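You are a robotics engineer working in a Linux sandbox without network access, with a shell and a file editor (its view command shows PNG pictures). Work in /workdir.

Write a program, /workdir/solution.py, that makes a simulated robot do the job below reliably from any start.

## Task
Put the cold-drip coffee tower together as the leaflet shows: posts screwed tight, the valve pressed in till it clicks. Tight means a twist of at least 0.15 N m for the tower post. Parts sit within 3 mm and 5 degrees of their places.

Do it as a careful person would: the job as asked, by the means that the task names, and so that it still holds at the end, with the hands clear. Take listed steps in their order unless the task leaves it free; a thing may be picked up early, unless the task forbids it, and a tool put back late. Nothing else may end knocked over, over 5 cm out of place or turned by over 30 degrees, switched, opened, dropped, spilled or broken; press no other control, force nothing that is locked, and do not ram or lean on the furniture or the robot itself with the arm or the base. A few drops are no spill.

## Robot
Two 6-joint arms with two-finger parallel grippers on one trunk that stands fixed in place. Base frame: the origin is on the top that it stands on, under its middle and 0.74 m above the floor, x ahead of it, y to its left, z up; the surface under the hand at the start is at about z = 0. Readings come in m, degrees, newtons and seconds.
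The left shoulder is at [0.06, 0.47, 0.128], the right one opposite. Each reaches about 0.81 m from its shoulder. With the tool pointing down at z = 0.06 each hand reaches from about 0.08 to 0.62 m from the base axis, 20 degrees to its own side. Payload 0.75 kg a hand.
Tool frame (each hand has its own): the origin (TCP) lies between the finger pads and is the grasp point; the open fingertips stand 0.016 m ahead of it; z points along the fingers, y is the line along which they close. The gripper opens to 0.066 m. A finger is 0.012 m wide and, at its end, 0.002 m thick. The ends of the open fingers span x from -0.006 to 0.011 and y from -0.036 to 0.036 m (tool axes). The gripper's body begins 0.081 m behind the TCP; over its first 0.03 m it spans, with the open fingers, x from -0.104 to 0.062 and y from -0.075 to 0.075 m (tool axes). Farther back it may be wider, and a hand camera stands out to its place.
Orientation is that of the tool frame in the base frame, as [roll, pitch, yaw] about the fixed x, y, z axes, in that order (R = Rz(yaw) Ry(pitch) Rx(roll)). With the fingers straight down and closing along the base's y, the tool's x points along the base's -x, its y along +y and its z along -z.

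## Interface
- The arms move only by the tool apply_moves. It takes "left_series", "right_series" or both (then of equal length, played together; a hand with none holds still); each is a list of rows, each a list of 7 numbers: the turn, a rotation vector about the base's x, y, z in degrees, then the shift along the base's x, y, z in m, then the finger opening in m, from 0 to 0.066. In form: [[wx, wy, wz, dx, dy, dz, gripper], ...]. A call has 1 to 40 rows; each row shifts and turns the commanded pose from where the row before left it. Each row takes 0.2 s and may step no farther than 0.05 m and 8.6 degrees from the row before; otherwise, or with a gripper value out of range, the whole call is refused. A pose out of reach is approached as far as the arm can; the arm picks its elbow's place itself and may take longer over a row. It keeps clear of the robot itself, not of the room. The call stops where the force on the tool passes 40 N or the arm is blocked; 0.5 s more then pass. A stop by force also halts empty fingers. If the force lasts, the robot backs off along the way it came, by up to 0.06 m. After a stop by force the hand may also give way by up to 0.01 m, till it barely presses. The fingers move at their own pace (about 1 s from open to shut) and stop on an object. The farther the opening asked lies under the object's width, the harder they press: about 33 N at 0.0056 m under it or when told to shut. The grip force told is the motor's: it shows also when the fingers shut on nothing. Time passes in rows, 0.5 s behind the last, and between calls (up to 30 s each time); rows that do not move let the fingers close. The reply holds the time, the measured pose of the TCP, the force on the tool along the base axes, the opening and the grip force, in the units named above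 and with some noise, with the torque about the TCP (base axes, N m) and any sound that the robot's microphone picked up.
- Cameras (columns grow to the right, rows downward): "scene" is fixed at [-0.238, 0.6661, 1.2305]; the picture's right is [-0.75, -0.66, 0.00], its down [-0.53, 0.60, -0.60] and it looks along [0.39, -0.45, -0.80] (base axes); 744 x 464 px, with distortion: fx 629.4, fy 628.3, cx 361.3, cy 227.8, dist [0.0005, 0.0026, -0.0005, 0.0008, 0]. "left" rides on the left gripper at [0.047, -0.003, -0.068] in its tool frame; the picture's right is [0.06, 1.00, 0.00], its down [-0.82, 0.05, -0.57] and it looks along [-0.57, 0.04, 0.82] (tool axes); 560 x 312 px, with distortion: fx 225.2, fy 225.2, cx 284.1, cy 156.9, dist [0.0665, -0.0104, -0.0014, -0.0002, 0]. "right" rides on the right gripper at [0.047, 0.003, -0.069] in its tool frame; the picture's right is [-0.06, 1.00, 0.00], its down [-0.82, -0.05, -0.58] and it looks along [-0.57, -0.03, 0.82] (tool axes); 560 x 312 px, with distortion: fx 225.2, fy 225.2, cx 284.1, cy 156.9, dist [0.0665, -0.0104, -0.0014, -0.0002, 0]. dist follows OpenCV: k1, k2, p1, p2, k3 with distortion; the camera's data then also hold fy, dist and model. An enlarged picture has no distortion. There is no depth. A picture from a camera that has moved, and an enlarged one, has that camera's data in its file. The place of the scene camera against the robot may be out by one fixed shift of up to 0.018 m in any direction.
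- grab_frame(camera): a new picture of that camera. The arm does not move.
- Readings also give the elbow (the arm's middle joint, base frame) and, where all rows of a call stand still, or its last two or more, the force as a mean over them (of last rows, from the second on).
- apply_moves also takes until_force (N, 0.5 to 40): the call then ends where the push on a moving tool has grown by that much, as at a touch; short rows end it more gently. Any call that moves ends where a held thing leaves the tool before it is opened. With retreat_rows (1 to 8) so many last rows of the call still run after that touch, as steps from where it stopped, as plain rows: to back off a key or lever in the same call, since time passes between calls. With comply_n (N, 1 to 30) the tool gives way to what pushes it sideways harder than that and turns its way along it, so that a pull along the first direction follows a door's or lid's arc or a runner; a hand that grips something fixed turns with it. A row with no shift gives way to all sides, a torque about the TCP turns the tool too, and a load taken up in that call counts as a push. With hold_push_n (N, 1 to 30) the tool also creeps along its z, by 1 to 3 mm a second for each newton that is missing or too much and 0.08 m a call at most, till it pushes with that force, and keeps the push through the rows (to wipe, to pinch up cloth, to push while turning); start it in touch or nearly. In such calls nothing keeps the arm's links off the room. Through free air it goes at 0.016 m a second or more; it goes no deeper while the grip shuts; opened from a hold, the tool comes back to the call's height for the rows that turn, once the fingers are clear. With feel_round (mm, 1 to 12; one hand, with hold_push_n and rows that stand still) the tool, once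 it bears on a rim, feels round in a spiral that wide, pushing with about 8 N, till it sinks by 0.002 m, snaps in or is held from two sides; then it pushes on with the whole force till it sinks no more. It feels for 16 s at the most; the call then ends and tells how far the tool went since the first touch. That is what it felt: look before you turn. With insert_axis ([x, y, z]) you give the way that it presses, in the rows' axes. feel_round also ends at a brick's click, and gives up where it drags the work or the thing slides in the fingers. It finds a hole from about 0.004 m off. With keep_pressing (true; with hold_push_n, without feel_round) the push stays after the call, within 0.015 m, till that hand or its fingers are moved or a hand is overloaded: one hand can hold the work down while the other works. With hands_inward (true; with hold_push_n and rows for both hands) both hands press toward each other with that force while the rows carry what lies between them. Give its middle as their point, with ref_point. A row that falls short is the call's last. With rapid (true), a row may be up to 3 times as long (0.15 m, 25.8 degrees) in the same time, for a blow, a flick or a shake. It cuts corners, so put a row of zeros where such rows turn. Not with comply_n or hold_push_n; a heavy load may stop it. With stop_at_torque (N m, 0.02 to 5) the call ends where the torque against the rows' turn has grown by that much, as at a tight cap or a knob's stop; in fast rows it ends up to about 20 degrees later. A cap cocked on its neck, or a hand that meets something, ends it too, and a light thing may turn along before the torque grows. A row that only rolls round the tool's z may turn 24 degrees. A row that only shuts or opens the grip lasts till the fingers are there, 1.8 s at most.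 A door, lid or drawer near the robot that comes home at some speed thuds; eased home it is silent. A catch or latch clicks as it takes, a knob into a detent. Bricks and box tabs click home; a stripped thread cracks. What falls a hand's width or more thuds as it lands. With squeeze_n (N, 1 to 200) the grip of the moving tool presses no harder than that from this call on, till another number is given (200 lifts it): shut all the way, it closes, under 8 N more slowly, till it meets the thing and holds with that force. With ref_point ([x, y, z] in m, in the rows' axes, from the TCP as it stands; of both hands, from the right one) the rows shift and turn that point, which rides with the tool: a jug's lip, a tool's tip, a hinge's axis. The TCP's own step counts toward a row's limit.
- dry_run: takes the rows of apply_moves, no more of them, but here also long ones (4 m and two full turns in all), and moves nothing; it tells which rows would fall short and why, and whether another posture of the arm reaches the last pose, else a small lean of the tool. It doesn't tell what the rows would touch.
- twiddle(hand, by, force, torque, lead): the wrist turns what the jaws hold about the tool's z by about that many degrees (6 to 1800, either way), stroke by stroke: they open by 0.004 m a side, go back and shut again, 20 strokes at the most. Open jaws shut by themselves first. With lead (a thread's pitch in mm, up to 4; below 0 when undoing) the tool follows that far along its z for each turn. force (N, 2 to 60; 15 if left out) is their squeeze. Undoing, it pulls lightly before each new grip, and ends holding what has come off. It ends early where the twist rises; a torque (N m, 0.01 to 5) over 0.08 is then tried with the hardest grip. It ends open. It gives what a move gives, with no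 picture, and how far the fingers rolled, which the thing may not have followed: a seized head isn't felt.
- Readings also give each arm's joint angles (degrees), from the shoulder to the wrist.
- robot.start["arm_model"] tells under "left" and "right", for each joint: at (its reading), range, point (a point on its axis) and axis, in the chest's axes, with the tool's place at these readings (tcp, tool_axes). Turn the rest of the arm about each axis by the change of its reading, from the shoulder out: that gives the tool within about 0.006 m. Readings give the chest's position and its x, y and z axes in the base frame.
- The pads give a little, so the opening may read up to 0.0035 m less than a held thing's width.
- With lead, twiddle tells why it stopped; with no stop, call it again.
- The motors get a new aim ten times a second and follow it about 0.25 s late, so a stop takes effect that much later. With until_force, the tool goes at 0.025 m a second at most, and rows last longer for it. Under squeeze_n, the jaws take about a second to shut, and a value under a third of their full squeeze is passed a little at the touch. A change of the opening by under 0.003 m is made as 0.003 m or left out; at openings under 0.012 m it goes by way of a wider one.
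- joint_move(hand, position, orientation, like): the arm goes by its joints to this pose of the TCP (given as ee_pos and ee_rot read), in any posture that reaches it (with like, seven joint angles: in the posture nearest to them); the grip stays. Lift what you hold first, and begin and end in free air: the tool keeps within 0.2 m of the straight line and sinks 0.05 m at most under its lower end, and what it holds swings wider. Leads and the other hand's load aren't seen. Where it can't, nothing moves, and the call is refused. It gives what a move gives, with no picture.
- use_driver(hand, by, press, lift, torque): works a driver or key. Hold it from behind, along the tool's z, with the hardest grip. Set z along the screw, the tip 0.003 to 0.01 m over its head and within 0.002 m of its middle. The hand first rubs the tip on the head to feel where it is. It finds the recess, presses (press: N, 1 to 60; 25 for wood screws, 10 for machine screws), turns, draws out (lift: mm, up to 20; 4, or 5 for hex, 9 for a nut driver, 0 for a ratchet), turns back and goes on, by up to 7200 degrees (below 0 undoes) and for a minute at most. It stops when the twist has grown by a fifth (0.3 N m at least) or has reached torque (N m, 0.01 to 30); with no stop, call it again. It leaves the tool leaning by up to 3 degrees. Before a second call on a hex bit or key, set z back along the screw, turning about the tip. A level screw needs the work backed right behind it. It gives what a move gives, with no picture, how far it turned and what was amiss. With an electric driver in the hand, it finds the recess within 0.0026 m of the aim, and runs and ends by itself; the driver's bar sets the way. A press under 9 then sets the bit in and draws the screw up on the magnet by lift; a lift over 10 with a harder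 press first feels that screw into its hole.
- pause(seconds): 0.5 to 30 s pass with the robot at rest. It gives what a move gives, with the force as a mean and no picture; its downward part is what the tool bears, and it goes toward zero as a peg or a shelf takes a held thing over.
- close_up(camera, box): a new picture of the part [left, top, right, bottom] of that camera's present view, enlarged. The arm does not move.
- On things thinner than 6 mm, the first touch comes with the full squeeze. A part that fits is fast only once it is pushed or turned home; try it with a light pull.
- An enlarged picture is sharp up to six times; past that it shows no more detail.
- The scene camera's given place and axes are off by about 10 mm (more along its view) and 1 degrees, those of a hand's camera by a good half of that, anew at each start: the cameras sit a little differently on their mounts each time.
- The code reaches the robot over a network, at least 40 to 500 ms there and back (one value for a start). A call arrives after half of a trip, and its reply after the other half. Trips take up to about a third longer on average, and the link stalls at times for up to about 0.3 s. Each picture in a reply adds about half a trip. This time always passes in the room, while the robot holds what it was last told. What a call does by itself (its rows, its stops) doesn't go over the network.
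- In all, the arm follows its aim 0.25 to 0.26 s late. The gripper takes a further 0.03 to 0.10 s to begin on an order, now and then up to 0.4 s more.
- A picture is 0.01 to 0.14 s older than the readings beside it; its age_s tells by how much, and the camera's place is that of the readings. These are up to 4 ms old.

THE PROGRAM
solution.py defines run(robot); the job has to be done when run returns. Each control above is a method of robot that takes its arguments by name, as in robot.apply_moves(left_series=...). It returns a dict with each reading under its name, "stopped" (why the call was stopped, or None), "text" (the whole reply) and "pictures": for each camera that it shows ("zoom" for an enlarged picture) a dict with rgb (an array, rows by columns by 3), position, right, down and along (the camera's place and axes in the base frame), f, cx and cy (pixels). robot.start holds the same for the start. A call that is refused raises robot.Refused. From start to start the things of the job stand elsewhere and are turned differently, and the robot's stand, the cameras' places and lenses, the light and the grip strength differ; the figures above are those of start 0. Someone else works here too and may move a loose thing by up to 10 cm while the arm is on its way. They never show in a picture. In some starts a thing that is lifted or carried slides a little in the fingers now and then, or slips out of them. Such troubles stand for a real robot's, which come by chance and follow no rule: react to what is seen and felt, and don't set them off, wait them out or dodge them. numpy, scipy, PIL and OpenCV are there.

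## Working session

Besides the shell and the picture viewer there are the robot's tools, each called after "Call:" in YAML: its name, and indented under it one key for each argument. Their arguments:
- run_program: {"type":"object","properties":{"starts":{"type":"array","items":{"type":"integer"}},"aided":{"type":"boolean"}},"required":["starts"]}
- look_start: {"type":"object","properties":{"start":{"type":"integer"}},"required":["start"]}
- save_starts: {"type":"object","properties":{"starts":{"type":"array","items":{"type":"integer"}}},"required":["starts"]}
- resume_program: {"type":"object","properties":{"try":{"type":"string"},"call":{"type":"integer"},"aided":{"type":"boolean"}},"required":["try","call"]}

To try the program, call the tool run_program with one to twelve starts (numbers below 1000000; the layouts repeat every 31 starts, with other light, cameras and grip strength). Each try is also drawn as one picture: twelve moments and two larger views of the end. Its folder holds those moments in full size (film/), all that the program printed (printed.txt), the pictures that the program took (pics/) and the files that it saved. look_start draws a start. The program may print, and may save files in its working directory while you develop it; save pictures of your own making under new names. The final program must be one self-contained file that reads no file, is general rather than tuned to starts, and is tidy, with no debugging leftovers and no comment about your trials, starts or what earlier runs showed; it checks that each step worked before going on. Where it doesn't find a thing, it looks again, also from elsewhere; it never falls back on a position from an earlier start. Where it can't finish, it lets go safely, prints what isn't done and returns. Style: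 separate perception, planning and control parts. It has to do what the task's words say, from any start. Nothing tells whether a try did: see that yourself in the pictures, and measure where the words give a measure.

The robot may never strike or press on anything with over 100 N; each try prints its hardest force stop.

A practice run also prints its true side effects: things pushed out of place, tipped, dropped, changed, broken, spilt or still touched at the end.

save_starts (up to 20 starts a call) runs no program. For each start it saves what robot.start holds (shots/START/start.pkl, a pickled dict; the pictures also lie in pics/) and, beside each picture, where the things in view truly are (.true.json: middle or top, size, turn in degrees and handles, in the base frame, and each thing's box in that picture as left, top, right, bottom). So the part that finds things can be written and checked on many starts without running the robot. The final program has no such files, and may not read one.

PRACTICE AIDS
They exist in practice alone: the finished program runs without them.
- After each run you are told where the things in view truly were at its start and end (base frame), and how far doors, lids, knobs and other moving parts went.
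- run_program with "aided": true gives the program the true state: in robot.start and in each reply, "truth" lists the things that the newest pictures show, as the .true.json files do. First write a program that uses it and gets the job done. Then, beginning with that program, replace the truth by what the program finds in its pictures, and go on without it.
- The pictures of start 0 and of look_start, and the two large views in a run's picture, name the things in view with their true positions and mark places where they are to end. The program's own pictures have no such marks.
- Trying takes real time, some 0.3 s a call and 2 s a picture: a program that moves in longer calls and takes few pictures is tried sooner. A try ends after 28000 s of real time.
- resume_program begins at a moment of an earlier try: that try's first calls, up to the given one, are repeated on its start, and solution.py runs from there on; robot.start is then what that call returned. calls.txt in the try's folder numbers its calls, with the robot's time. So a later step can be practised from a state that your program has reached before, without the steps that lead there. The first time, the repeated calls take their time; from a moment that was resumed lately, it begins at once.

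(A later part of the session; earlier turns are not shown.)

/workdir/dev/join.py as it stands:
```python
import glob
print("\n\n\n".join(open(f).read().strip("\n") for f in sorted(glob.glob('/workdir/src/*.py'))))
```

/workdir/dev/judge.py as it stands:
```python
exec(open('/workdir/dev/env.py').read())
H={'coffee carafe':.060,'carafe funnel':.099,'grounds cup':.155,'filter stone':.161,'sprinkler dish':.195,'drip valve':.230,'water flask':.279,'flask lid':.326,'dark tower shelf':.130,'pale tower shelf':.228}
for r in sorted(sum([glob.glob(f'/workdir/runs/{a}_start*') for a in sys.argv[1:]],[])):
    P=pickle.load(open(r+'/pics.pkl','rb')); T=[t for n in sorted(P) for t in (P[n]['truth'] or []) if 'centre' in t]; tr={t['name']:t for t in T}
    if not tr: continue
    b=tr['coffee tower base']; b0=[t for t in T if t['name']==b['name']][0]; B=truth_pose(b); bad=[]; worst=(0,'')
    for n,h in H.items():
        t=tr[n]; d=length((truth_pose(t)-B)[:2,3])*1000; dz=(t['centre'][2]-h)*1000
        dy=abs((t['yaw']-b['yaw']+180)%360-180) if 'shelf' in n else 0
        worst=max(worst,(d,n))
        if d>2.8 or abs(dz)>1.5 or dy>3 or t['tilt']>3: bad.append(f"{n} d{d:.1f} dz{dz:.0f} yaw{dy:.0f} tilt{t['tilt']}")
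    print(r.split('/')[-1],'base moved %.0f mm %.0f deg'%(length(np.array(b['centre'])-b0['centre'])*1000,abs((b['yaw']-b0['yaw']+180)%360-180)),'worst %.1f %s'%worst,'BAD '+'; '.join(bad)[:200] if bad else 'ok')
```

Call:
run_program:
  starts: [80,96,97,98,99,100,101,102,103,104,105,106]
  aided: true

```text
start 80: the program ran to its end; ended at 1215 s after 795 calls; force stops 0; side effects: none; picture: runs/033_start80/film.png
truly, at the start (base frame, m): coffee tower base middle [0.324, -0.035, 0.073], turned 98.0 degrees; coffee carafe middle [0.373, 0.165, 0.036], turned 50.0 degrees; carafe funnel middle [0.131, 0.159, 0.01], turned 159.0 degrees; dark tower shelf middle [0.28, 0.433, 0.009], turned 93.0 degrees; pale tower shelf middle [0.419, 0.341, 0.018], turned -93.0 degrees; grounds cup middle [0.312, -0.324, 0.037], turned 168.0 degrees; filter stone middle [0.168, -0.203, 0.022], turned -129.0 degrees; sprinkler dish middle [0.374, -0.471, 0.01], turned -1.0 degrees; water flask middle [0.522, -0.012, 0.04], turned -157.0 degrees; flask lid middle [0.459, -0.49, 0.014], turned 157.0 degrees; tower post middle [0.339, -0.238, 0.05], turned -56.0 degrees; tower post middle [0.383, -0.317, 0.05], turned -51.0 degrees; tower post middle [0.262, -0.239, 0.05], turned -84.0 degrees; drip valve middle [0.543, -0.374, 0.02], turned 103.0 degrees
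truly, at the end (base frame, m): coffee tower base middle [0.322, -0.036, 0.073], turned 97.0 degrees; coffee carafe middle [0.335, -0.035, 0.06], turned -101.0 degrees; carafe funnel middle [0.335, -0.034, 0.099], turned 0.0 degrees; dark tower shelf middle [0.31, -0.037, 0.13], turned 97.0 degrees; pale tower shelf middle [0.31, -0.038, 0.228], turned 97.0 degrees; grounds cup middle [0.334, -0.034, 0.155], turned 36.0 degrees; filter stone middle [0.334, -0.034, 0.161], turned 174.0 degrees; sprinkler dish middle [0.335, -0.034, 0.195], turned -137.0 degrees; water flask middle [0.335, -0.035, 0.279], turned -136.0 degrees; flask lid middle [0.335, -0.034, 0.326], turned 59.0 degrees; tower post middle [0.345, -0.106, 0.186], turned 30.0 degrees; tower post middle [0.274, -0.042, 0.186], turned 44.0 degrees; tower post middle [0.327, 0.037, 0.186], turned 27.0 degrees; drip valve middle [0.335, -0.035, 0.23], turned 102.0 degrees; leaflet middle [0.654, 0.29, 0.133], turned -90.0 degrees
[795] The tower is built.
[795] real 1351s, in calls 1207s, calls 795, cwd /workdir/runs/033_start80

start 96: the program ran to its end; ended at 1708 s after 1054 calls; force stops 0; side effects: none; picture: runs/033_start96/film.png
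truly, at the start (base frame, m): coffee tower base middle [0.433, -0.027, 0.073], turned 102.0 degrees; coffee carafe middle [0.453, 0.148, 0.036], turned -1.0 degrees; carafe funnel middle [0.14, 0.106, 0.01], turned -71.0 degrees; dark tower shelf middle [0.284, 0.335, 0.015], turned 96.0 degrees; pale tower shelf middle [0.454, 0.339, 0.018], turned -84.0 degrees; grounds cup middle [0.353, -0.353, 0.037], turned 128.0 degrees; filter stone middle [0.251, -0.07, 0.022], turned -107.0 degrees; sprinkler dish middle [0.476, -0.443, 0.01], turned 0.0 degrees; water flask middle [0.147, -0.304, 0.04], turned -57.0 degrees; flask lid middle [0.579, -0.144, 0.014], turned -157.0 degrees; tower post middle [0.117, -0.059, 0.05], turned -96.0 degrees; tower post middle [0.167, -0.137, 0.05], turned -99.0 degrees; tower post middle [0.248, -0.22, 0.05], turned -54.0 degrees; drip valve middle [0.341, -0.217, 0.02], turned -119.0 degrees
truly, at the end (base frame, m): coffee tower base middle [0.434, -0.023, 0.073], turned 104.0 degrees; coffee carafe middle [0.447, -0.018, 0.06], turned -34.0 degrees; carafe funnel middle [0.447, -0.019, 0.099], turned 156.0 degrees; dark tower shelf middle [0.422, -0.026, 0.13], turned 104.0 degrees; pale tower shelf middle [0.422, -0.026, 0.228], turned 104.0 degrees; grounds cup middle [0.446, -0.019, 0.155], turned 10.0 degrees; filter stone middle [0.446, -0.018, 0.161], turned -179.0 degrees; sprinkler dish middle [0.446, -0.019, 0.195], turned 138.0 degrees; water flask middle [0.447, -0.02, 0.279], turned 8.0 degrees; flask lid middle [0.446, -0.02, 0.326], turned 170.0 degrees; tower post middle [0.43, 0.05, 0.186], turned 34.0 degrees; tower post middle [0.464, -0.09, 0.186], turned 108.0 degrees; tower post middle [0.387, -0.034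, 0.186], turned -144.0 degrees; drip valve middle [0.446, -0.02, 0.23], turned 33.0 degrees
[1054] The tower is built.
[1054] real 1884s, in calls 1714s, calls 1054, cwd /workdir/runs/033_start96

start 97: the program ran to its end; ended at 1449 s after 842 calls; force stops 0; side effects: none; picture: runs/033_start97/film.png
truly, at the start (base frame, m): coffee tower base middle [0.322, 0.084, 0.073], turned -85.0 degrees; coffee carafe middle [0.123, 0.08, 0.036], turned 162.0 degrees; carafe funnel middle [0.126, 0.264, 0.01], turned -168.0 degrees; dark tower shelf middle [0.244, 0.329, 0.016], turned 84.0 degrees; pale tower shelf middle [0.376, 0.393, 0.018], turned -89.0 degrees; grounds cup middle [0.45, 0.076, 0.037], turned 176.0 degrees; filter stone middle [0.187, -0.202, 0.022], turned -49.0 degrees; sprinkler dish middle [0.24, -0.414, 0.01], turned -82.0 degrees; water flask middle [0.162, -0.05, 0.04], turned -112.0 degrees; flask lid middle [0.395, -0.377, 0.014], turned 139.0 degrees; tower post middle [0.331, -0.052, 0.05], turned -128.0 degrees; tower post middle [0.255, -0.099, 0.05], turned -127.0 degrees; tower post middle [0.123, -0.261, 0.05], turned -111.0 degrees; drip valve middle [0.497, -0.004, 0.02], turned -131.0 degrees; leaflet middle [0.604, 0.34, 0.133], turned -90.0 degrees
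truly, at the end (base frame, m): coffee tower base middle [0.317, 0.084, 0.073], turned -89.0 degrees; coffee carafe middle [0.303, 0.083, 0.06], turned 90.0 degrees; carafe funnel middle [0.303, 0.084, 0.099], turned 77.0 degrees; dark tower shelf middle [0.329, 0.083, 0.13], turned -89.0 degrees; pale tower shelf middle [0.328, 0.084, 0.228], turned -89.0 degrees; grounds cup middle [0.304, 0.083, 0.155], turned 4.0 degrees; filter stone middle [0.304, 0.082, 0.161], turned 66.0 degrees; sprinkler dish middle [0.304, 0.084, 0.195], turned 95.0 degrees; water flask middle [0.303, 0.084, 0.279], turned -153.0 degrees; flask lid middle [0.304, 0.084, 0.326], turned -99.0 degrees; tower post middle [0.302, 0.155, 0.186], turned 150.0 degrees; tower post middle [0.305, 0.011, 0.186], turned -130.0 degrees; tower post middle [0.365, 0.085, 0.186], turned -124.0 degrees; drip valve middle [0.303, 0.084, 0.23], turned -179.0 degrees; leaflet middle [0.604, 0.34, 0.133], turned -90.0 degrees
[590] sprinkler dish: the sprinkler dish is not where it was
[842] The tower is built.
[842] real 1609s, in calls 1375s, calls 842, cwd /workdir/runs/033_start97

start 98: the program ran to its end; ended at 1196 s after 787 calls; force stops 0; side effects: none; picture: runs/033_start98/film.png
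truly, at the start (base frame, m): coffee tower base middle [0.19, -0.032, 0.073], turned 98.0 degrees; coffee carafe middle [0.458, 0.058, 0.036], turned 143.0 degrees; carafe funnel middle [0.381, 0.182, 0.01], turned -166.0 degrees; dark tower shelf middle [0.119, 0.232, 0.006], turned 141.0 degrees; pale tower shelf middle [0.448, 0.348, 0.018], turned -108.0 degrees; grounds cup middle [0.464, -0.051, 0.037], turned 62.0 degrees; filter stone middle [0.533, -0.421, 0.022], turned 89.0 degrees; sprinkler dish middle [0.318, -0.183, 0.01], turned 5.0 degrees; water flask middle [0.523, -0.16, 0.042], turned -28.0 degrees; flask lid middle [0.18, -0.29, 0.014], turned -94.0 degrees; tower post middle [0.325, -0.079, 0.05], turned -66.0 degrees; tower post middle [0.218, -0.168, 0.05], turned -104.0 degrees; tower post middle [0.363, -0.317, 0.05], turned -116.0 degrees; drip valve middle [0.404, -0.191, 0.015], turned -100.0 degrees; leaflet middle [0.655, 0.327, 0.133], turned -90.0 degrees
truly, at the end (base frame, m): coffee tower base middle [0.188, -0.031, 0.073], turned 100.0 degrees; coffee carafe middle [0.201, -0.028, 0.06], turned 49.0 degrees; carafe funnel middle [0.202, -0.029, 0.099], turned -105.0 degrees; dark tower shelf middle [0.177, -0.033, 0.13], turned 100.0 degrees; pale tower shelf middle [0.176, -0.033, 0.228], turned 100.0 degrees; grounds cup middle [0.201, -0.028, 0.155], turned 179.0 degrees; filter stone middle [0.2, -0.028, 0.161], turned -72.0 degrees; sprinkler dish middle [0.201, -0.028, 0.195], turned 36.0 degrees; water flask middle [0.202, -0.029, 0.279], turned 68.0 degrees; flask lid middle [0.202, -0.03, 0.326], turned 51.0 degrees; tower post middle [0.19, 0.042, 0.186], turned 33.0 degrees; tower post middle [0.214, -0.1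, 0.186], turned -7.0 degrees; tower post middle [0.141, -0.039, 0.186], turned -24.0 degrees; drip valve middle [0.201, -0.029, 0.23], turned 4.0 degrees; leaflet middle [0.655, 0.327, 0.133], turned -90.0 degrees
[787] The tower is built.
[787] real 1368s, in calls 1171s, calls 787, cwd /workdir/runs/033_start98

start 99: the program ran to its end; ended at 1459 s after 830 calls; force stops 0; side effects: none; picture: runs/033_start99/film.png
truly, at the start (base frame, m): coffee tower base middle [0.328, 0.039, 0.073], turned -91.0 degrees; coffee carafe middle [0.465, 0.171, 0.036], turned -22.0 degrees; carafe funnel middle [0.443, 0.281, 0.01], turned -81.0 degrees; dark tower shelf middle [0.249, 0.239, 0.006], turned -171.0 degrees; pale tower shelf middle [0.435, 0.48, 0.014], turned -116.0 degrees; grounds cup middle [0.533, 0.023, 0.037], turned -176.0 degrees; filter stone middle [0.17, -0.016, 0.022], turned 86.0 degrees; sprinkler dish middle [0.574, -0.206, 0.01], turned 10.0 degrees; water flask middle [0.383, -0.15, 0.04], turned -139.0 degrees; flask lid middle [0.54, -0.312, 0.014], turned -139.0 degrees; tower post middle [0.282, -0.149, 0.05], turned -117.0 degrees; tower post middle [0.124, -0.12, 0.05], turned -101.0 degrees; tower post middle [0.274, -0.223, 0.05], turned -115.0 degrees; drip valve middle [0.438, -0.413, 0.02], turned 27.0 degrees; leaflet middle [0.65, 0.341, 0.133], turned -90.0 degrees
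truly, at the end (base frame, m): coffee tower base middle [0.329, 0.038, 0.073], turned -92.0 degrees; coffee carafe middle [0.316, 0.038, 0.06], turned 176.0 degrees; carafe funnel middle [0.316, 0.038, 0.099], turned -167.0 degrees; dark tower shelf middle [0.342, 0.037, 0.13], turned -92.0 degrees; pale tower shelf middle [0.341, 0.037, 0.228], turned -92.0 degrees; grounds cup middle [0.316, 0.038, 0.155], turned -112.0 degrees; filter stone middle [0.316, 0.038, 0.161], turned -136.0 degrees; sprinkler dish middle [0.316, 0.038, 0.195], turned 133.0 degrees; water flask middle [0.316, 0.037, 0.279], turned -55.0 degrees; flask lid middle [0.315, 0.037, 0.326], turned 168.0 degrees; tower post middle [0.313, -0.034, 0.186], turned 144.0 degrees; tower post middle [0.378, 0.036, 0.186], turned -17.0 degrees; tower post middle [0.318, 0.11, 0.186], turned 153.0 degrees; drip valve middle [0.316, 0.038, 0.23], turned 17.0 degrees; leaflet middle [0.65, 0.341, 0.133], turned -90.0 degrees
[734] flask: the flask is not where it was
[830] The tower is built.
[830] real 1592s, in calls 1383s, calls 830, cwd /workdir/runs/033_start99

start 100: the program ran to its end; ended at 1205 s after 824 calls; force stops 0; side effects: none; picture: runs/033_start100/film.png
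truly, at the start (base frame, m): coffee tower base middle [0.164, 0.115, 0.073], turned 95.0 degrees; coffee carafe middle [0.325, 0.089, 0.036], turned 48.0 degrees; carafe funnel middle [0.429, 0.218, 0.01], turned -42.0 degrees; dark tower shelf middle [0.208, 0.338, 0.018], turned 93.0 degrees; pale tower shelf middle [0.384, 0.428, 0.018], turned -73.0 degrees; grounds cup middle [0.079, -0.072, 0.037], turned -70.0 degrees; filter stone middle [0.314, -0.094, 0.022], turned 169.0 degrees; sprinkler dish middle [0.266, -0.247, 0.01], turned -81.0 degrees; water flask middle [0.456, -0.023, 0.04], turned -24.0 degrees; flask lid middle [0.491, -0.335, 0.014], turned 94.0 degrees; tower post middle [0.24, -0.141, 0.05], turned -55.0 degrees; tower post middle [0.154, -0.183, 0.05], turned -59.0 degrees; tower post middle [0.303, -0.318, 0.05], turned -125.0 degrees; drip valve middle [0.23, -0.04, 0.02], turned -16.0 degrees; leaflet middle [0.607, 0.336, 0.133], turned -90.0 degrees
truly, at the end (base frame, m): coffee tower base middle [0.161, 0.118, 0.073], turned 94.0 degrees; coffee carafe middle [0.174, 0.12, 0.06], turned 111.0 degrees; carafe funnel middle [0.174, 0.119, 0.099], turned -141.0 degrees; dark tower shelf middle [0.149, 0.117, 0.13], turned 94.0 degrees; pale tower shelf middle [0.149, 0.117, 0.228], turned 94.0 degrees; grounds cup middle [0.175, 0.119, 0.155], turned -116.0 degrees; filter stone middle [0.175, 0.119, 0.161], turned 173.0 degrees; sprinkler dish middle [0.173, 0.119, 0.195], turned 22.0 degrees; water flask middle [0.173, 0.118, 0.279], turned 32.0 degrees; flask lid middle [0.174, 0.119, 0.326], turned 74.0 degrees; tower post middle [0.113, 0.115, 0.186], turned 26.0 degrees; tower post middle [0.179, 0.047, 0.186], turned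 -42.0 degrees; tower post middle [0.169, 0.191, 0.186], turned -38.0 degrees; drip valve middle [0.174, 0.119, 0.23], turned -32.0 degrees; leaflet middle [0.607, 0.336, 0.133], turned -90.0 degrees
[110] dark shelf: stopped in row 6 (left hand): the held thing left the tool; the commanded pose is now the measured one
[824] The tower is built.
[824] real 1371s, in calls 1187s, calls 824, cwd /workdir/runs/033_start100

start 101: the program ran to its end; ended at 1253 s after 782 calls; force stops 0; side effects: none; picture: runs/033_start101/film.png
truly, at the start (base frame, m): coffee tower base middle [0.316, -0.045, 0.073], turned -101.0 degrees; coffee carafe middle [0.306, 0.176, 0.036], turned -122.0 degrees; carafe funnel middle [0.149, 0.001, 0.01], turned -101.0 degrees; dark tower shelf middle [0.246, 0.425, 0.013], turned 27.0 degrees; pale tower shelf middle [0.42, 0.34, 0.018], turned -90.0 degrees; grounds cup middle [0.063, -0.092, 0.037], turned -111.0 degrees; filter stone middle [0.668, -0.129, 0.022], turned -121.0 degrees; sprinkler dish middle [0.343, -0.446, 0.01], turned -98.0 degrees; water flask middle [0.524, -0.032, 0.04], turned 2.0 degrees; flask lid middle [0.475, -0.481, 0.014], turned 56.0 degrees; tower post middle [0.151, -0.091, 0.05], turned -65.0 degrees; tower post middle [0.201, -0.133, 0.05], turned -65.0 degrees; tower post middle [0.215, -0.347, 0.05], turned -67.0 degrees; drip valve middle [0.587, -0.355, 0.02], turned -96.0 degrees; leaflet middle [0.605, 0.247, 0.133], turned -88.0 degrees
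truly, at the end (base frame, m): coffee tower base middle [0.318, -0.045, 0.073], turned -102.0 degrees; coffee carafe middle [0.304, -0.042, 0.06], turned 159.0 degrees; carafe funnel middle [0.304, -0.041, 0.099], turned 97.0 degrees; dark tower shelf middle [0.329, -0.046, 0.13], turned -102.0 degrees; pale tower shelf middle [0.33, -0.047, 0.228], turned -102.0 degrees; grounds cup middle [0.303, -0.041, 0.155], turned 21.0 degrees; filter stone middle [0.304, -0.04, 0.161], turned -127.0 degrees; sprinkler dish middle [0.303, -0.041, 0.195], turned -88.0 degrees; water flask middle [0.305, -0.041, 0.279], turned -4.0 degrees; flask lid middle [0.305, -0.041, 0.326], turned 14.0 degrees; tower post middle [0.319, 0.029, 0.186], turned -118.0 degrees; tower post middle [0.365, -0.054, 0.186], turned 1.0 degrees; tower post middle [0.29, -0.112, 0.186], turned -176.0 degrees; drip valve middle [0.305, -0.042, 0.23], turned -179.0 degrees; leaflet middle [0.605, 0.247, 0.133], turned -88.0 degrees
[782] The tower is built.
[782] real 1385s, in calls 1213s, calls 782, cwd /workdir/runs/033_start101

start 102: the program ran to its end; ended at 1196 s after 787 calls; force stops 0; side effects: none; picture: runs/033_start102/film.png
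truly, at the start (base frame, m): coffee tower base middle [0.186, -0.007, 0.073], turned 152.0 degrees; coffee carafe middle [0.448, -0.072, 0.036], turned 153.0 degrees; carafe funnel middle [0.425, 0.135, 0.01], turned 123.0 degrees; dark tower shelf middle [0.137, 0.284, 0.011], turned 174.0 degrees; pale tower shelf middle [0.407, 0.374, 0.012], turned -103.0 degrees; grounds cup middle [0.489, -0.39, 0.037], turned 137.0 degrees; filter stone middle [0.23, -0.492, 0.022], turned 72.0 degrees; sprinkler dish middle [0.287, -0.356, 0.01], turned 108.0 degrees; water flask middle [0.481, -0.289, 0.04], turned 180.0 degrees; flask lid middle [0.261, -0.252, 0.014], turned -103.0 degrees; tower post middle [0.149, -0.164, 0.05], turned -83.0 degrees; tower post middle [0.118, -0.242, 0.05], turned -84.0 degrees; tower post middle [0.105, -0.299, 0.05], turned -118.0 degrees; drip valve middle [0.009, -0.195, 0.02], turned -171.0 degrees; leaflet middle [0.599, 0.241, 0.133], turned -88.0 degrees
truly, at the end (base frame, m): coffee tower base middle [0.186, -0.007, 0.073], turned 151.0 degrees; coffee carafe middle [0.192, 0.004, 0.06], turned -119.0 degrees; carafe funnel middle [0.192, 0.005, 0.099], turned 149.0 degrees; dark tower shelf middle [0.181, -0.017, 0.13], turned 151.0 degrees; pale tower shelf middle [0.18, -0.018, 0.228], turned 151.0 degrees; grounds cup middle [0.193, 0.005, 0.155], turned -94.0 degrees; filter stone middle [0.193, 0.006, 0.161], turned -41.0 degrees; sprinkler dish middle [0.192, 0.004, 0.195], turned 94.0 degrees; water flask middle [0.192, 0.004, 0.279], turned 4.0 degrees; flask lid middle [0.192, 0.004, 0.326], turned 134.0 degrees; tower post middle [0.13, 0.04, 0.186], turned 66.0 degrees; tower post middle [0.256, -0.03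, 0.186], turned 63.0 degrees; tower post middle [0.163, -0.05, 0.186], turned 75.0 degrees; drip valve middle [0.192, 0.004, 0.23], turned 106.0 degrees; leaflet middle [0.599, 0.241, 0.133], turned -88.0 degrees
[699] flask: the flask is not where it was
[787] The tower is built.
[787] real 1362s, in calls 1192s, calls 787, cwd /workdir/runs/033_start102

start 103: the program ran to its end; ended at 1239 s after 813 calls; force stops 0; side effects: none; picture: runs/033_start103/film.png
truly, at the start (base frame, m): coffee tower base middle [0.218, 0.029, 0.073], turned -82.0 degrees; coffee carafe middle [0.438, 0.162, 0.036], turned 8.0 degrees; carafe funnel middle [0.326, 0.208, 0.01], turned -45.0 degrees; dark tower shelf middle [0.175, 0.266, 0.006], turned 127.0 degrees; pale tower shelf middle [0.288, 0.486, 0.014], turned 54.0 degrees; grounds cup middle [0.365, -0.064, 0.037], turned 57.0 degrees; filter stone middle [0.459, -0.406, 0.022], turned -130.0 degrees; sprinkler dish middle [0.145, -0.2, 0.01], turned 26.0 degrees; water flask middle [0.55, 0.054, 0.04], turned -86.0 degrees; flask lid middle [0.291, -0.313, 0.014], turned 176.0 degrees; tower post middle [0.365, -0.192, 0.05], turned -61.0 degrees; tower post middle [0.336, -0.137, 0.05], turned -61.0 degrees; tower post middle [0.272, -0.23, 0.05], turned -76.0 degrees; drip valve middle [0.66, -0.241, 0.02], turned -122.0 degrees; leaflet middle [0.654, 0.34, 0.133], turned -90.0 degrees
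truly, at the end (base frame, m): coffee tower base middle [0.221, 0.029, 0.073], turned -82.0 degrees; coffee carafe middle [0.207, 0.027, 0.06], turned -56.0 degrees; carafe funnel middle [0.207, 0.027, 0.099], turned -75.0 degrees; dark tower shelf middle [0.232, 0.031, 0.13], turned -82.0 degrees; pale tower shelf middle [0.232, 0.031, 0.228], turned -82.0 degrees; grounds cup middle [0.206, 0.027, 0.155], turned -53.0 degrees; filter stone middle [0.206, 0.027, 0.161], turned -114.0 degrees; sprinkler dish middle [0.207, 0.027, 0.195], turned 74.0 degrees; water flask middle [0.207, 0.028, 0.279], turned -60.0 degrees; flask lid middle [0.207, 0.027, 0.326], turned 160.0 degrees; tower post middle [0.198, 0.098, 0.186], turned 96.0 degrees; tower post middle [0.217, -0.044, 0.186], turned -143.0 degrees; tower post middle [0.269, 0.035, 0.186], turned -162.0 degrees; drip valve middle [0.207, 0.028, 0.23], turned -135.0 degrees; leaflet middle [0.654, 0.34, 0.133], turned -90.0 degrees
[112] dark shelf: stopped in row 6 (left hand): the held thing left the tool; the commanded pose is now the measured one
[275] post: stopped in row 6 (right hand): the held thing left the tool; the commanded pose is now the measured one
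[409] post: the post is not where it was
[813] The tower is built.
[813] real 1399s, in calls 1213s, calls 813, cwd /workdir/runs/033_start103

start 104: the program ran to its end; ended at 1219 s after 781 calls; force stops 0; side effects: none; picture: runs/033_start104/film.png
truly, at the start (base frame, m): coffee tower base middle [0.154, 0.021, 0.073], turned -82.0 degrees; coffee carafe middle [0.313, 0.228, 0.036], turned 163.0 degrees; carafe funnel middle [0.307, 0.081, 0.01], turned -157.0 degrees; dark tower shelf middle [0.033, 0.228, 0.006], turned -19.0 degrees; pale tower shelf middle [0.338, 0.449, 0.017], turned -119.0 degrees; grounds cup middle [0.123, -0.186, 0.037], turned -121.0 degrees; filter stone middle [0.415, 0.046, 0.022], turned -108.0 degrees; sprinkler dish middle [0.281, -0.25, 0.01], turned -76.0 degrees; water flask middle [0.343, -0.119, 0.042], turned -144.0 degrees; flask lid middle [0.439, -0.344, 0.014], turned 152.0 degrees; tower post middle [0.226, -0.142, 0.05], turned -119.0 degrees; tower post middle [0.277, -0.178, 0.05], turned -92.0 degrees; tower post middle [0.215, -0.204, 0.05], turned -86.0 degrees; drip valve middle [0.487, -0.199, 0.02], turned -82.0 degrees; leaflet middle [0.592, 0.331, 0.133], turned -90.0 degrees
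truly, at the end (base frame, m): coffee tower base middle [0.154, 0.021, 0.073], turned -83.0 degrees; coffee carafe middle [0.141, 0.019, 0.06], turned -97.0 degrees; carafe funnel middle [0.14, 0.019, 0.099], turned 14.0 degrees; dark tower shelf middle [0.166, 0.022, 0.13], turned -83.0 degrees; pale tower shelf middle [0.166, 0.023, 0.228], turned -83.0 degrees; grounds cup middle [0.14, 0.02, 0.155], turned -5.0 degrees; filter stone middle [0.14, 0.019, 0.161], turned -19.0 degrees; sprinkler dish middle [0.141, 0.02, 0.195], turned 44.0 degrees; water flask middle [0.142, 0.019, 0.279], turned 154.0 degrees; flask lid middle [0.141, 0.019, 0.326], turned -32.0 degrees; tower post middle [0.15, -0.052, 0.186], turned 149.0 degrees; tower post middle [0.132, 0.091, 0.186], turned 86.0 degrees; tower post middle [0.202, 0.027, 0.186], turned -119.0 degrees; drip valve middle [0.141, 0.019, 0.23], turned -109.0 degrees; leaflet middle [0.592, 0.331, 0.133], turned -90.0 degrees
[377] post: the post is not where it was
[781] The tower is built.
[781] real 1414s, in calls 1183s, calls 781, cwd /workdir/runs/033_start104

start 105: the program ran to its end; ended at 1666 s after 1049 calls; force stops 0; side effects: none; picture: runs/033_start105/film.png
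truly, at the start (base frame, m): coffee tower base middle [0.418, 0.031, 0.073], turned 162.0 degrees; coffee carafe middle [0.23, 0.07, 0.036], turned -2.0 degrees; carafe funnel middle [0.228, -0.06, 0.01], turned -86.0 degrees; dark tower shelf middle [0.21, 0.323, 0.015], turned 150.0 degrees; pale tower shelf middle [0.475, 0.336, 0.017], turned 79.0 degrees; grounds cup middle [0.33, -0.486, 0.037], turned -17.0 degrees; filter stone middle [0.144, -0.355, 0.022], turned -152.0 degrees; sprinkler dish middle [0.361, -0.351, 0.01], turned 99.0 degrees; water flask middle [0.329, -0.131, 0.04], turned 53.0 degrees; flask lid middle [0.574, -0.408, 0.014], turned 69.0 degrees; tower post middle [0.187, -0.185, 0.05], turned -75.0 degrees; tower post middle [0.284, -0.231, 0.05], turned -121.0 degrees; tower post middle [0.162, -0.242, 0.05], turned -102.0 degrees; drip valve middle [0.516, -0.233, 0.02], turned 34.0 degrees
truly, at the end (base frame, m): coffee tower base middle [0.425, 0.037, 0.073], turned 156.0 degrees; coffee carafe middle [0.431, 0.05, 0.06], turned 50.0 degrees; carafe funnel middle [0.43, 0.049, 0.099], turned -169.0 degrees; dark tower shelf middle [0.421, 0.026, 0.13], turned 157.0 degrees; pale tower shelf middle [0.42, 0.027, 0.228], turned 156.0 degrees; grounds cup middle [0.429, 0.05, 0.155], turned -14.0 degrees; filter stone middle [0.429, 0.049, 0.161], turned 115.0 degrees; sprinkler dish middle [0.43, 0.05, 0.195], turned -163.0 degrees; water flask middle [0.43, 0.05, 0.279], turned 31.0 degrees; flask lid middle [0.43, 0.049, 0.326], turned 107.0 degrees; tower post middle [0.496, 0.021, 0.186], turned -60.0 degrees; tower post middle [0.364, 0.078, 0.186], turned 121.0 degrees; tower post middle [0.405, -0.007, 0.186], turned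 -169.0 degrees; drip valve middle [0.43, 0.05, 0.23], turned 88.0 degrees
[1049] The tower is built.
[1049] real 1842s, in calls 1641s, calls 1049, cwd /workdir/runs/033_start105

start 106: the program ran to its end; ended at 1779 s after 1074 calls; force stops 0; side effects: none; picture: runs/033_start106/film.png
truly, at the start (base frame, m): coffee tower base middle [0.443, 0.052, 0.073], turned -178.0 degrees; coffee carafe middle [0.464, 0.194, 0.036], turned -59.0 degrees; carafe funnel middle [0.35, -0.111, 0.01], turned -62.0 degrees; dark tower shelf middle [0.228, 0.292, 0.018], turned -81.0 degrees; pale tower shelf middle [0.433, 0.415, 0.014], turned 165.0 degrees; grounds cup middle [0.646, -0.302, 0.037], turned -170.0 degrees; filter stone middle [0.284, 0.009, 0.022], turned -155.0 degrees; sprinkler dish middle [0.59, -0.093, 0.01], turned 175.0 degrees; water flask middle [0.232, -0.397, 0.04], turned -36.0 degrees; flask lid middle [0.34, -0.439, 0.014], turned -50.0 degrees; tower post middle [0.151, -0.088, 0.05], turned -52.0 degrees; tower post middle [0.367, -0.236, 0.05], turned -85.0 degrees; tower post middle [0.271, -0.19, 0.05], turned -119.0 degrees; drip valve middle [0.648, -0.202, 0.02], turned 24.0 degrees; leaflet middle [0.654, 0.29, 0.133], turned -90.0 degrees
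truly, at the end (base frame, m): coffee tower base middle [0.451, 0.072, 0.073], turned -171.0 degrees; coffee carafe middle [0.449, 0.086, 0.06], turned -115.0 degrees; carafe funnel middle [0.449, 0.085, 0.099], turned -32.0 degrees; dark tower shelf middle [0.453, 0.061, 0.13], turned -171.0 degrees; pale tower shelf middle [0.453, 0.061, 0.228], turned -171.0 degrees; grounds cup middle [0.449, 0.085, 0.155], turned -89.0 degrees; filter stone middle [0.45, 0.085, 0.161], turned 82.0 degrees; sprinkler dish middle [0.449, 0.085, 0.195], turned -104.0 degrees; water flask middle [0.45, 0.086, 0.279], turned 74.0 degrees; flask lid middle [0.449, 0.086, 0.326], turned -30.0 degrees; tower post middle [0.52, 0.097, 0.186], turned 50.0 degrees; tower post middle [0.378, 0.074, 0.186], turned -172.0 degrees; tower post middle [0.458, 0.024, 0.186], turned -66.0 degrees; drip valve middle [0.449, 0.086, 0.23], turned 30.0 degrees
[1074] The tower is built.
[1074] real 1896s, in calls 1739s, calls 1074, cwd /workdir/runs/033_start106
```

```bash
cd /workdir && python3 dev/judge.py 033; grep -l "other way round" runs/033*/log.txt; grep -c Traceback runs/033*/log.txt | grep -v ":0"; ls -t runs | head -3
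```

```text
033_start100 base moved 4 mm 1 deg worst 1.7 water flask ok
033_start101 base moved 2 mm 1 deg worst 2.3 filter stone ok
033_start102 base moved 0 mm 1 deg worst 1.3 filter stone ok
033_start103 base moved 3 mm 0 deg worst 1.6 grounds cup ok
033_start104 base moved 0 mm 1 deg worst 1.4 water flask ok
033_start105 base moved 9 mm 6 deg worst 1.6 grounds cup ok
033_start106 base moved 22 mm 7 deg worst 1.3 water flask ok
033_start80 base moved 2 mm 1 deg worst 1.4 grounds cup ok
033_start96 base moved 4 mm 2 deg worst 2.1 filter stone ok
033_start97 base moved 5 mm 4 deg worst 1.8 filter stone ok
033_start98 base moved 2 mm 2 deg worst 1.5 flask lid ok
033_start99 base moved 1 mm 1 deg worst 1.6 dark tower shelf ok
033_start96
033_start106
033_start105
```

```bash
cd /workdir && ls && cat dev/mk.sh && wc -l src/*.py && awk 'length>120' src/*.py | head
```

```text
__pycache__
dev
pics
runs
shots
solution.py
src
start0
tmp
#!/bin/bash
# mk.sh [extra dev files...] : development build; mk.sh final : clean build
cd /workdir
if [ "$1" = final ]; then python3 dev/join.py > solution.py; else (python3 dev/join.py; cat dev/hook.py "$@") > solution.py; fi
python3 -m py_compile solution.py && wc -l solution.py
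   114 src/00_head.py
   232 src/10_solids.py
    41 src/12_parts.py
    20 src/14_furniture.py
    51 src/20_arm_model.py
    46 src/22_robot_shapes.py
   358 src/30_vision.py
   143 src/35_search.py
   183 src/40_estimate.py
   346 src/45_world.py
   148 src/50_room.py
    36 src/52_views.py
   220 src/54_grasps.py
    81 src/56_errands.py
   181 src/70_control.py
   358 src/75_hand.py
   381 src/80_task.py
  2939 total
```

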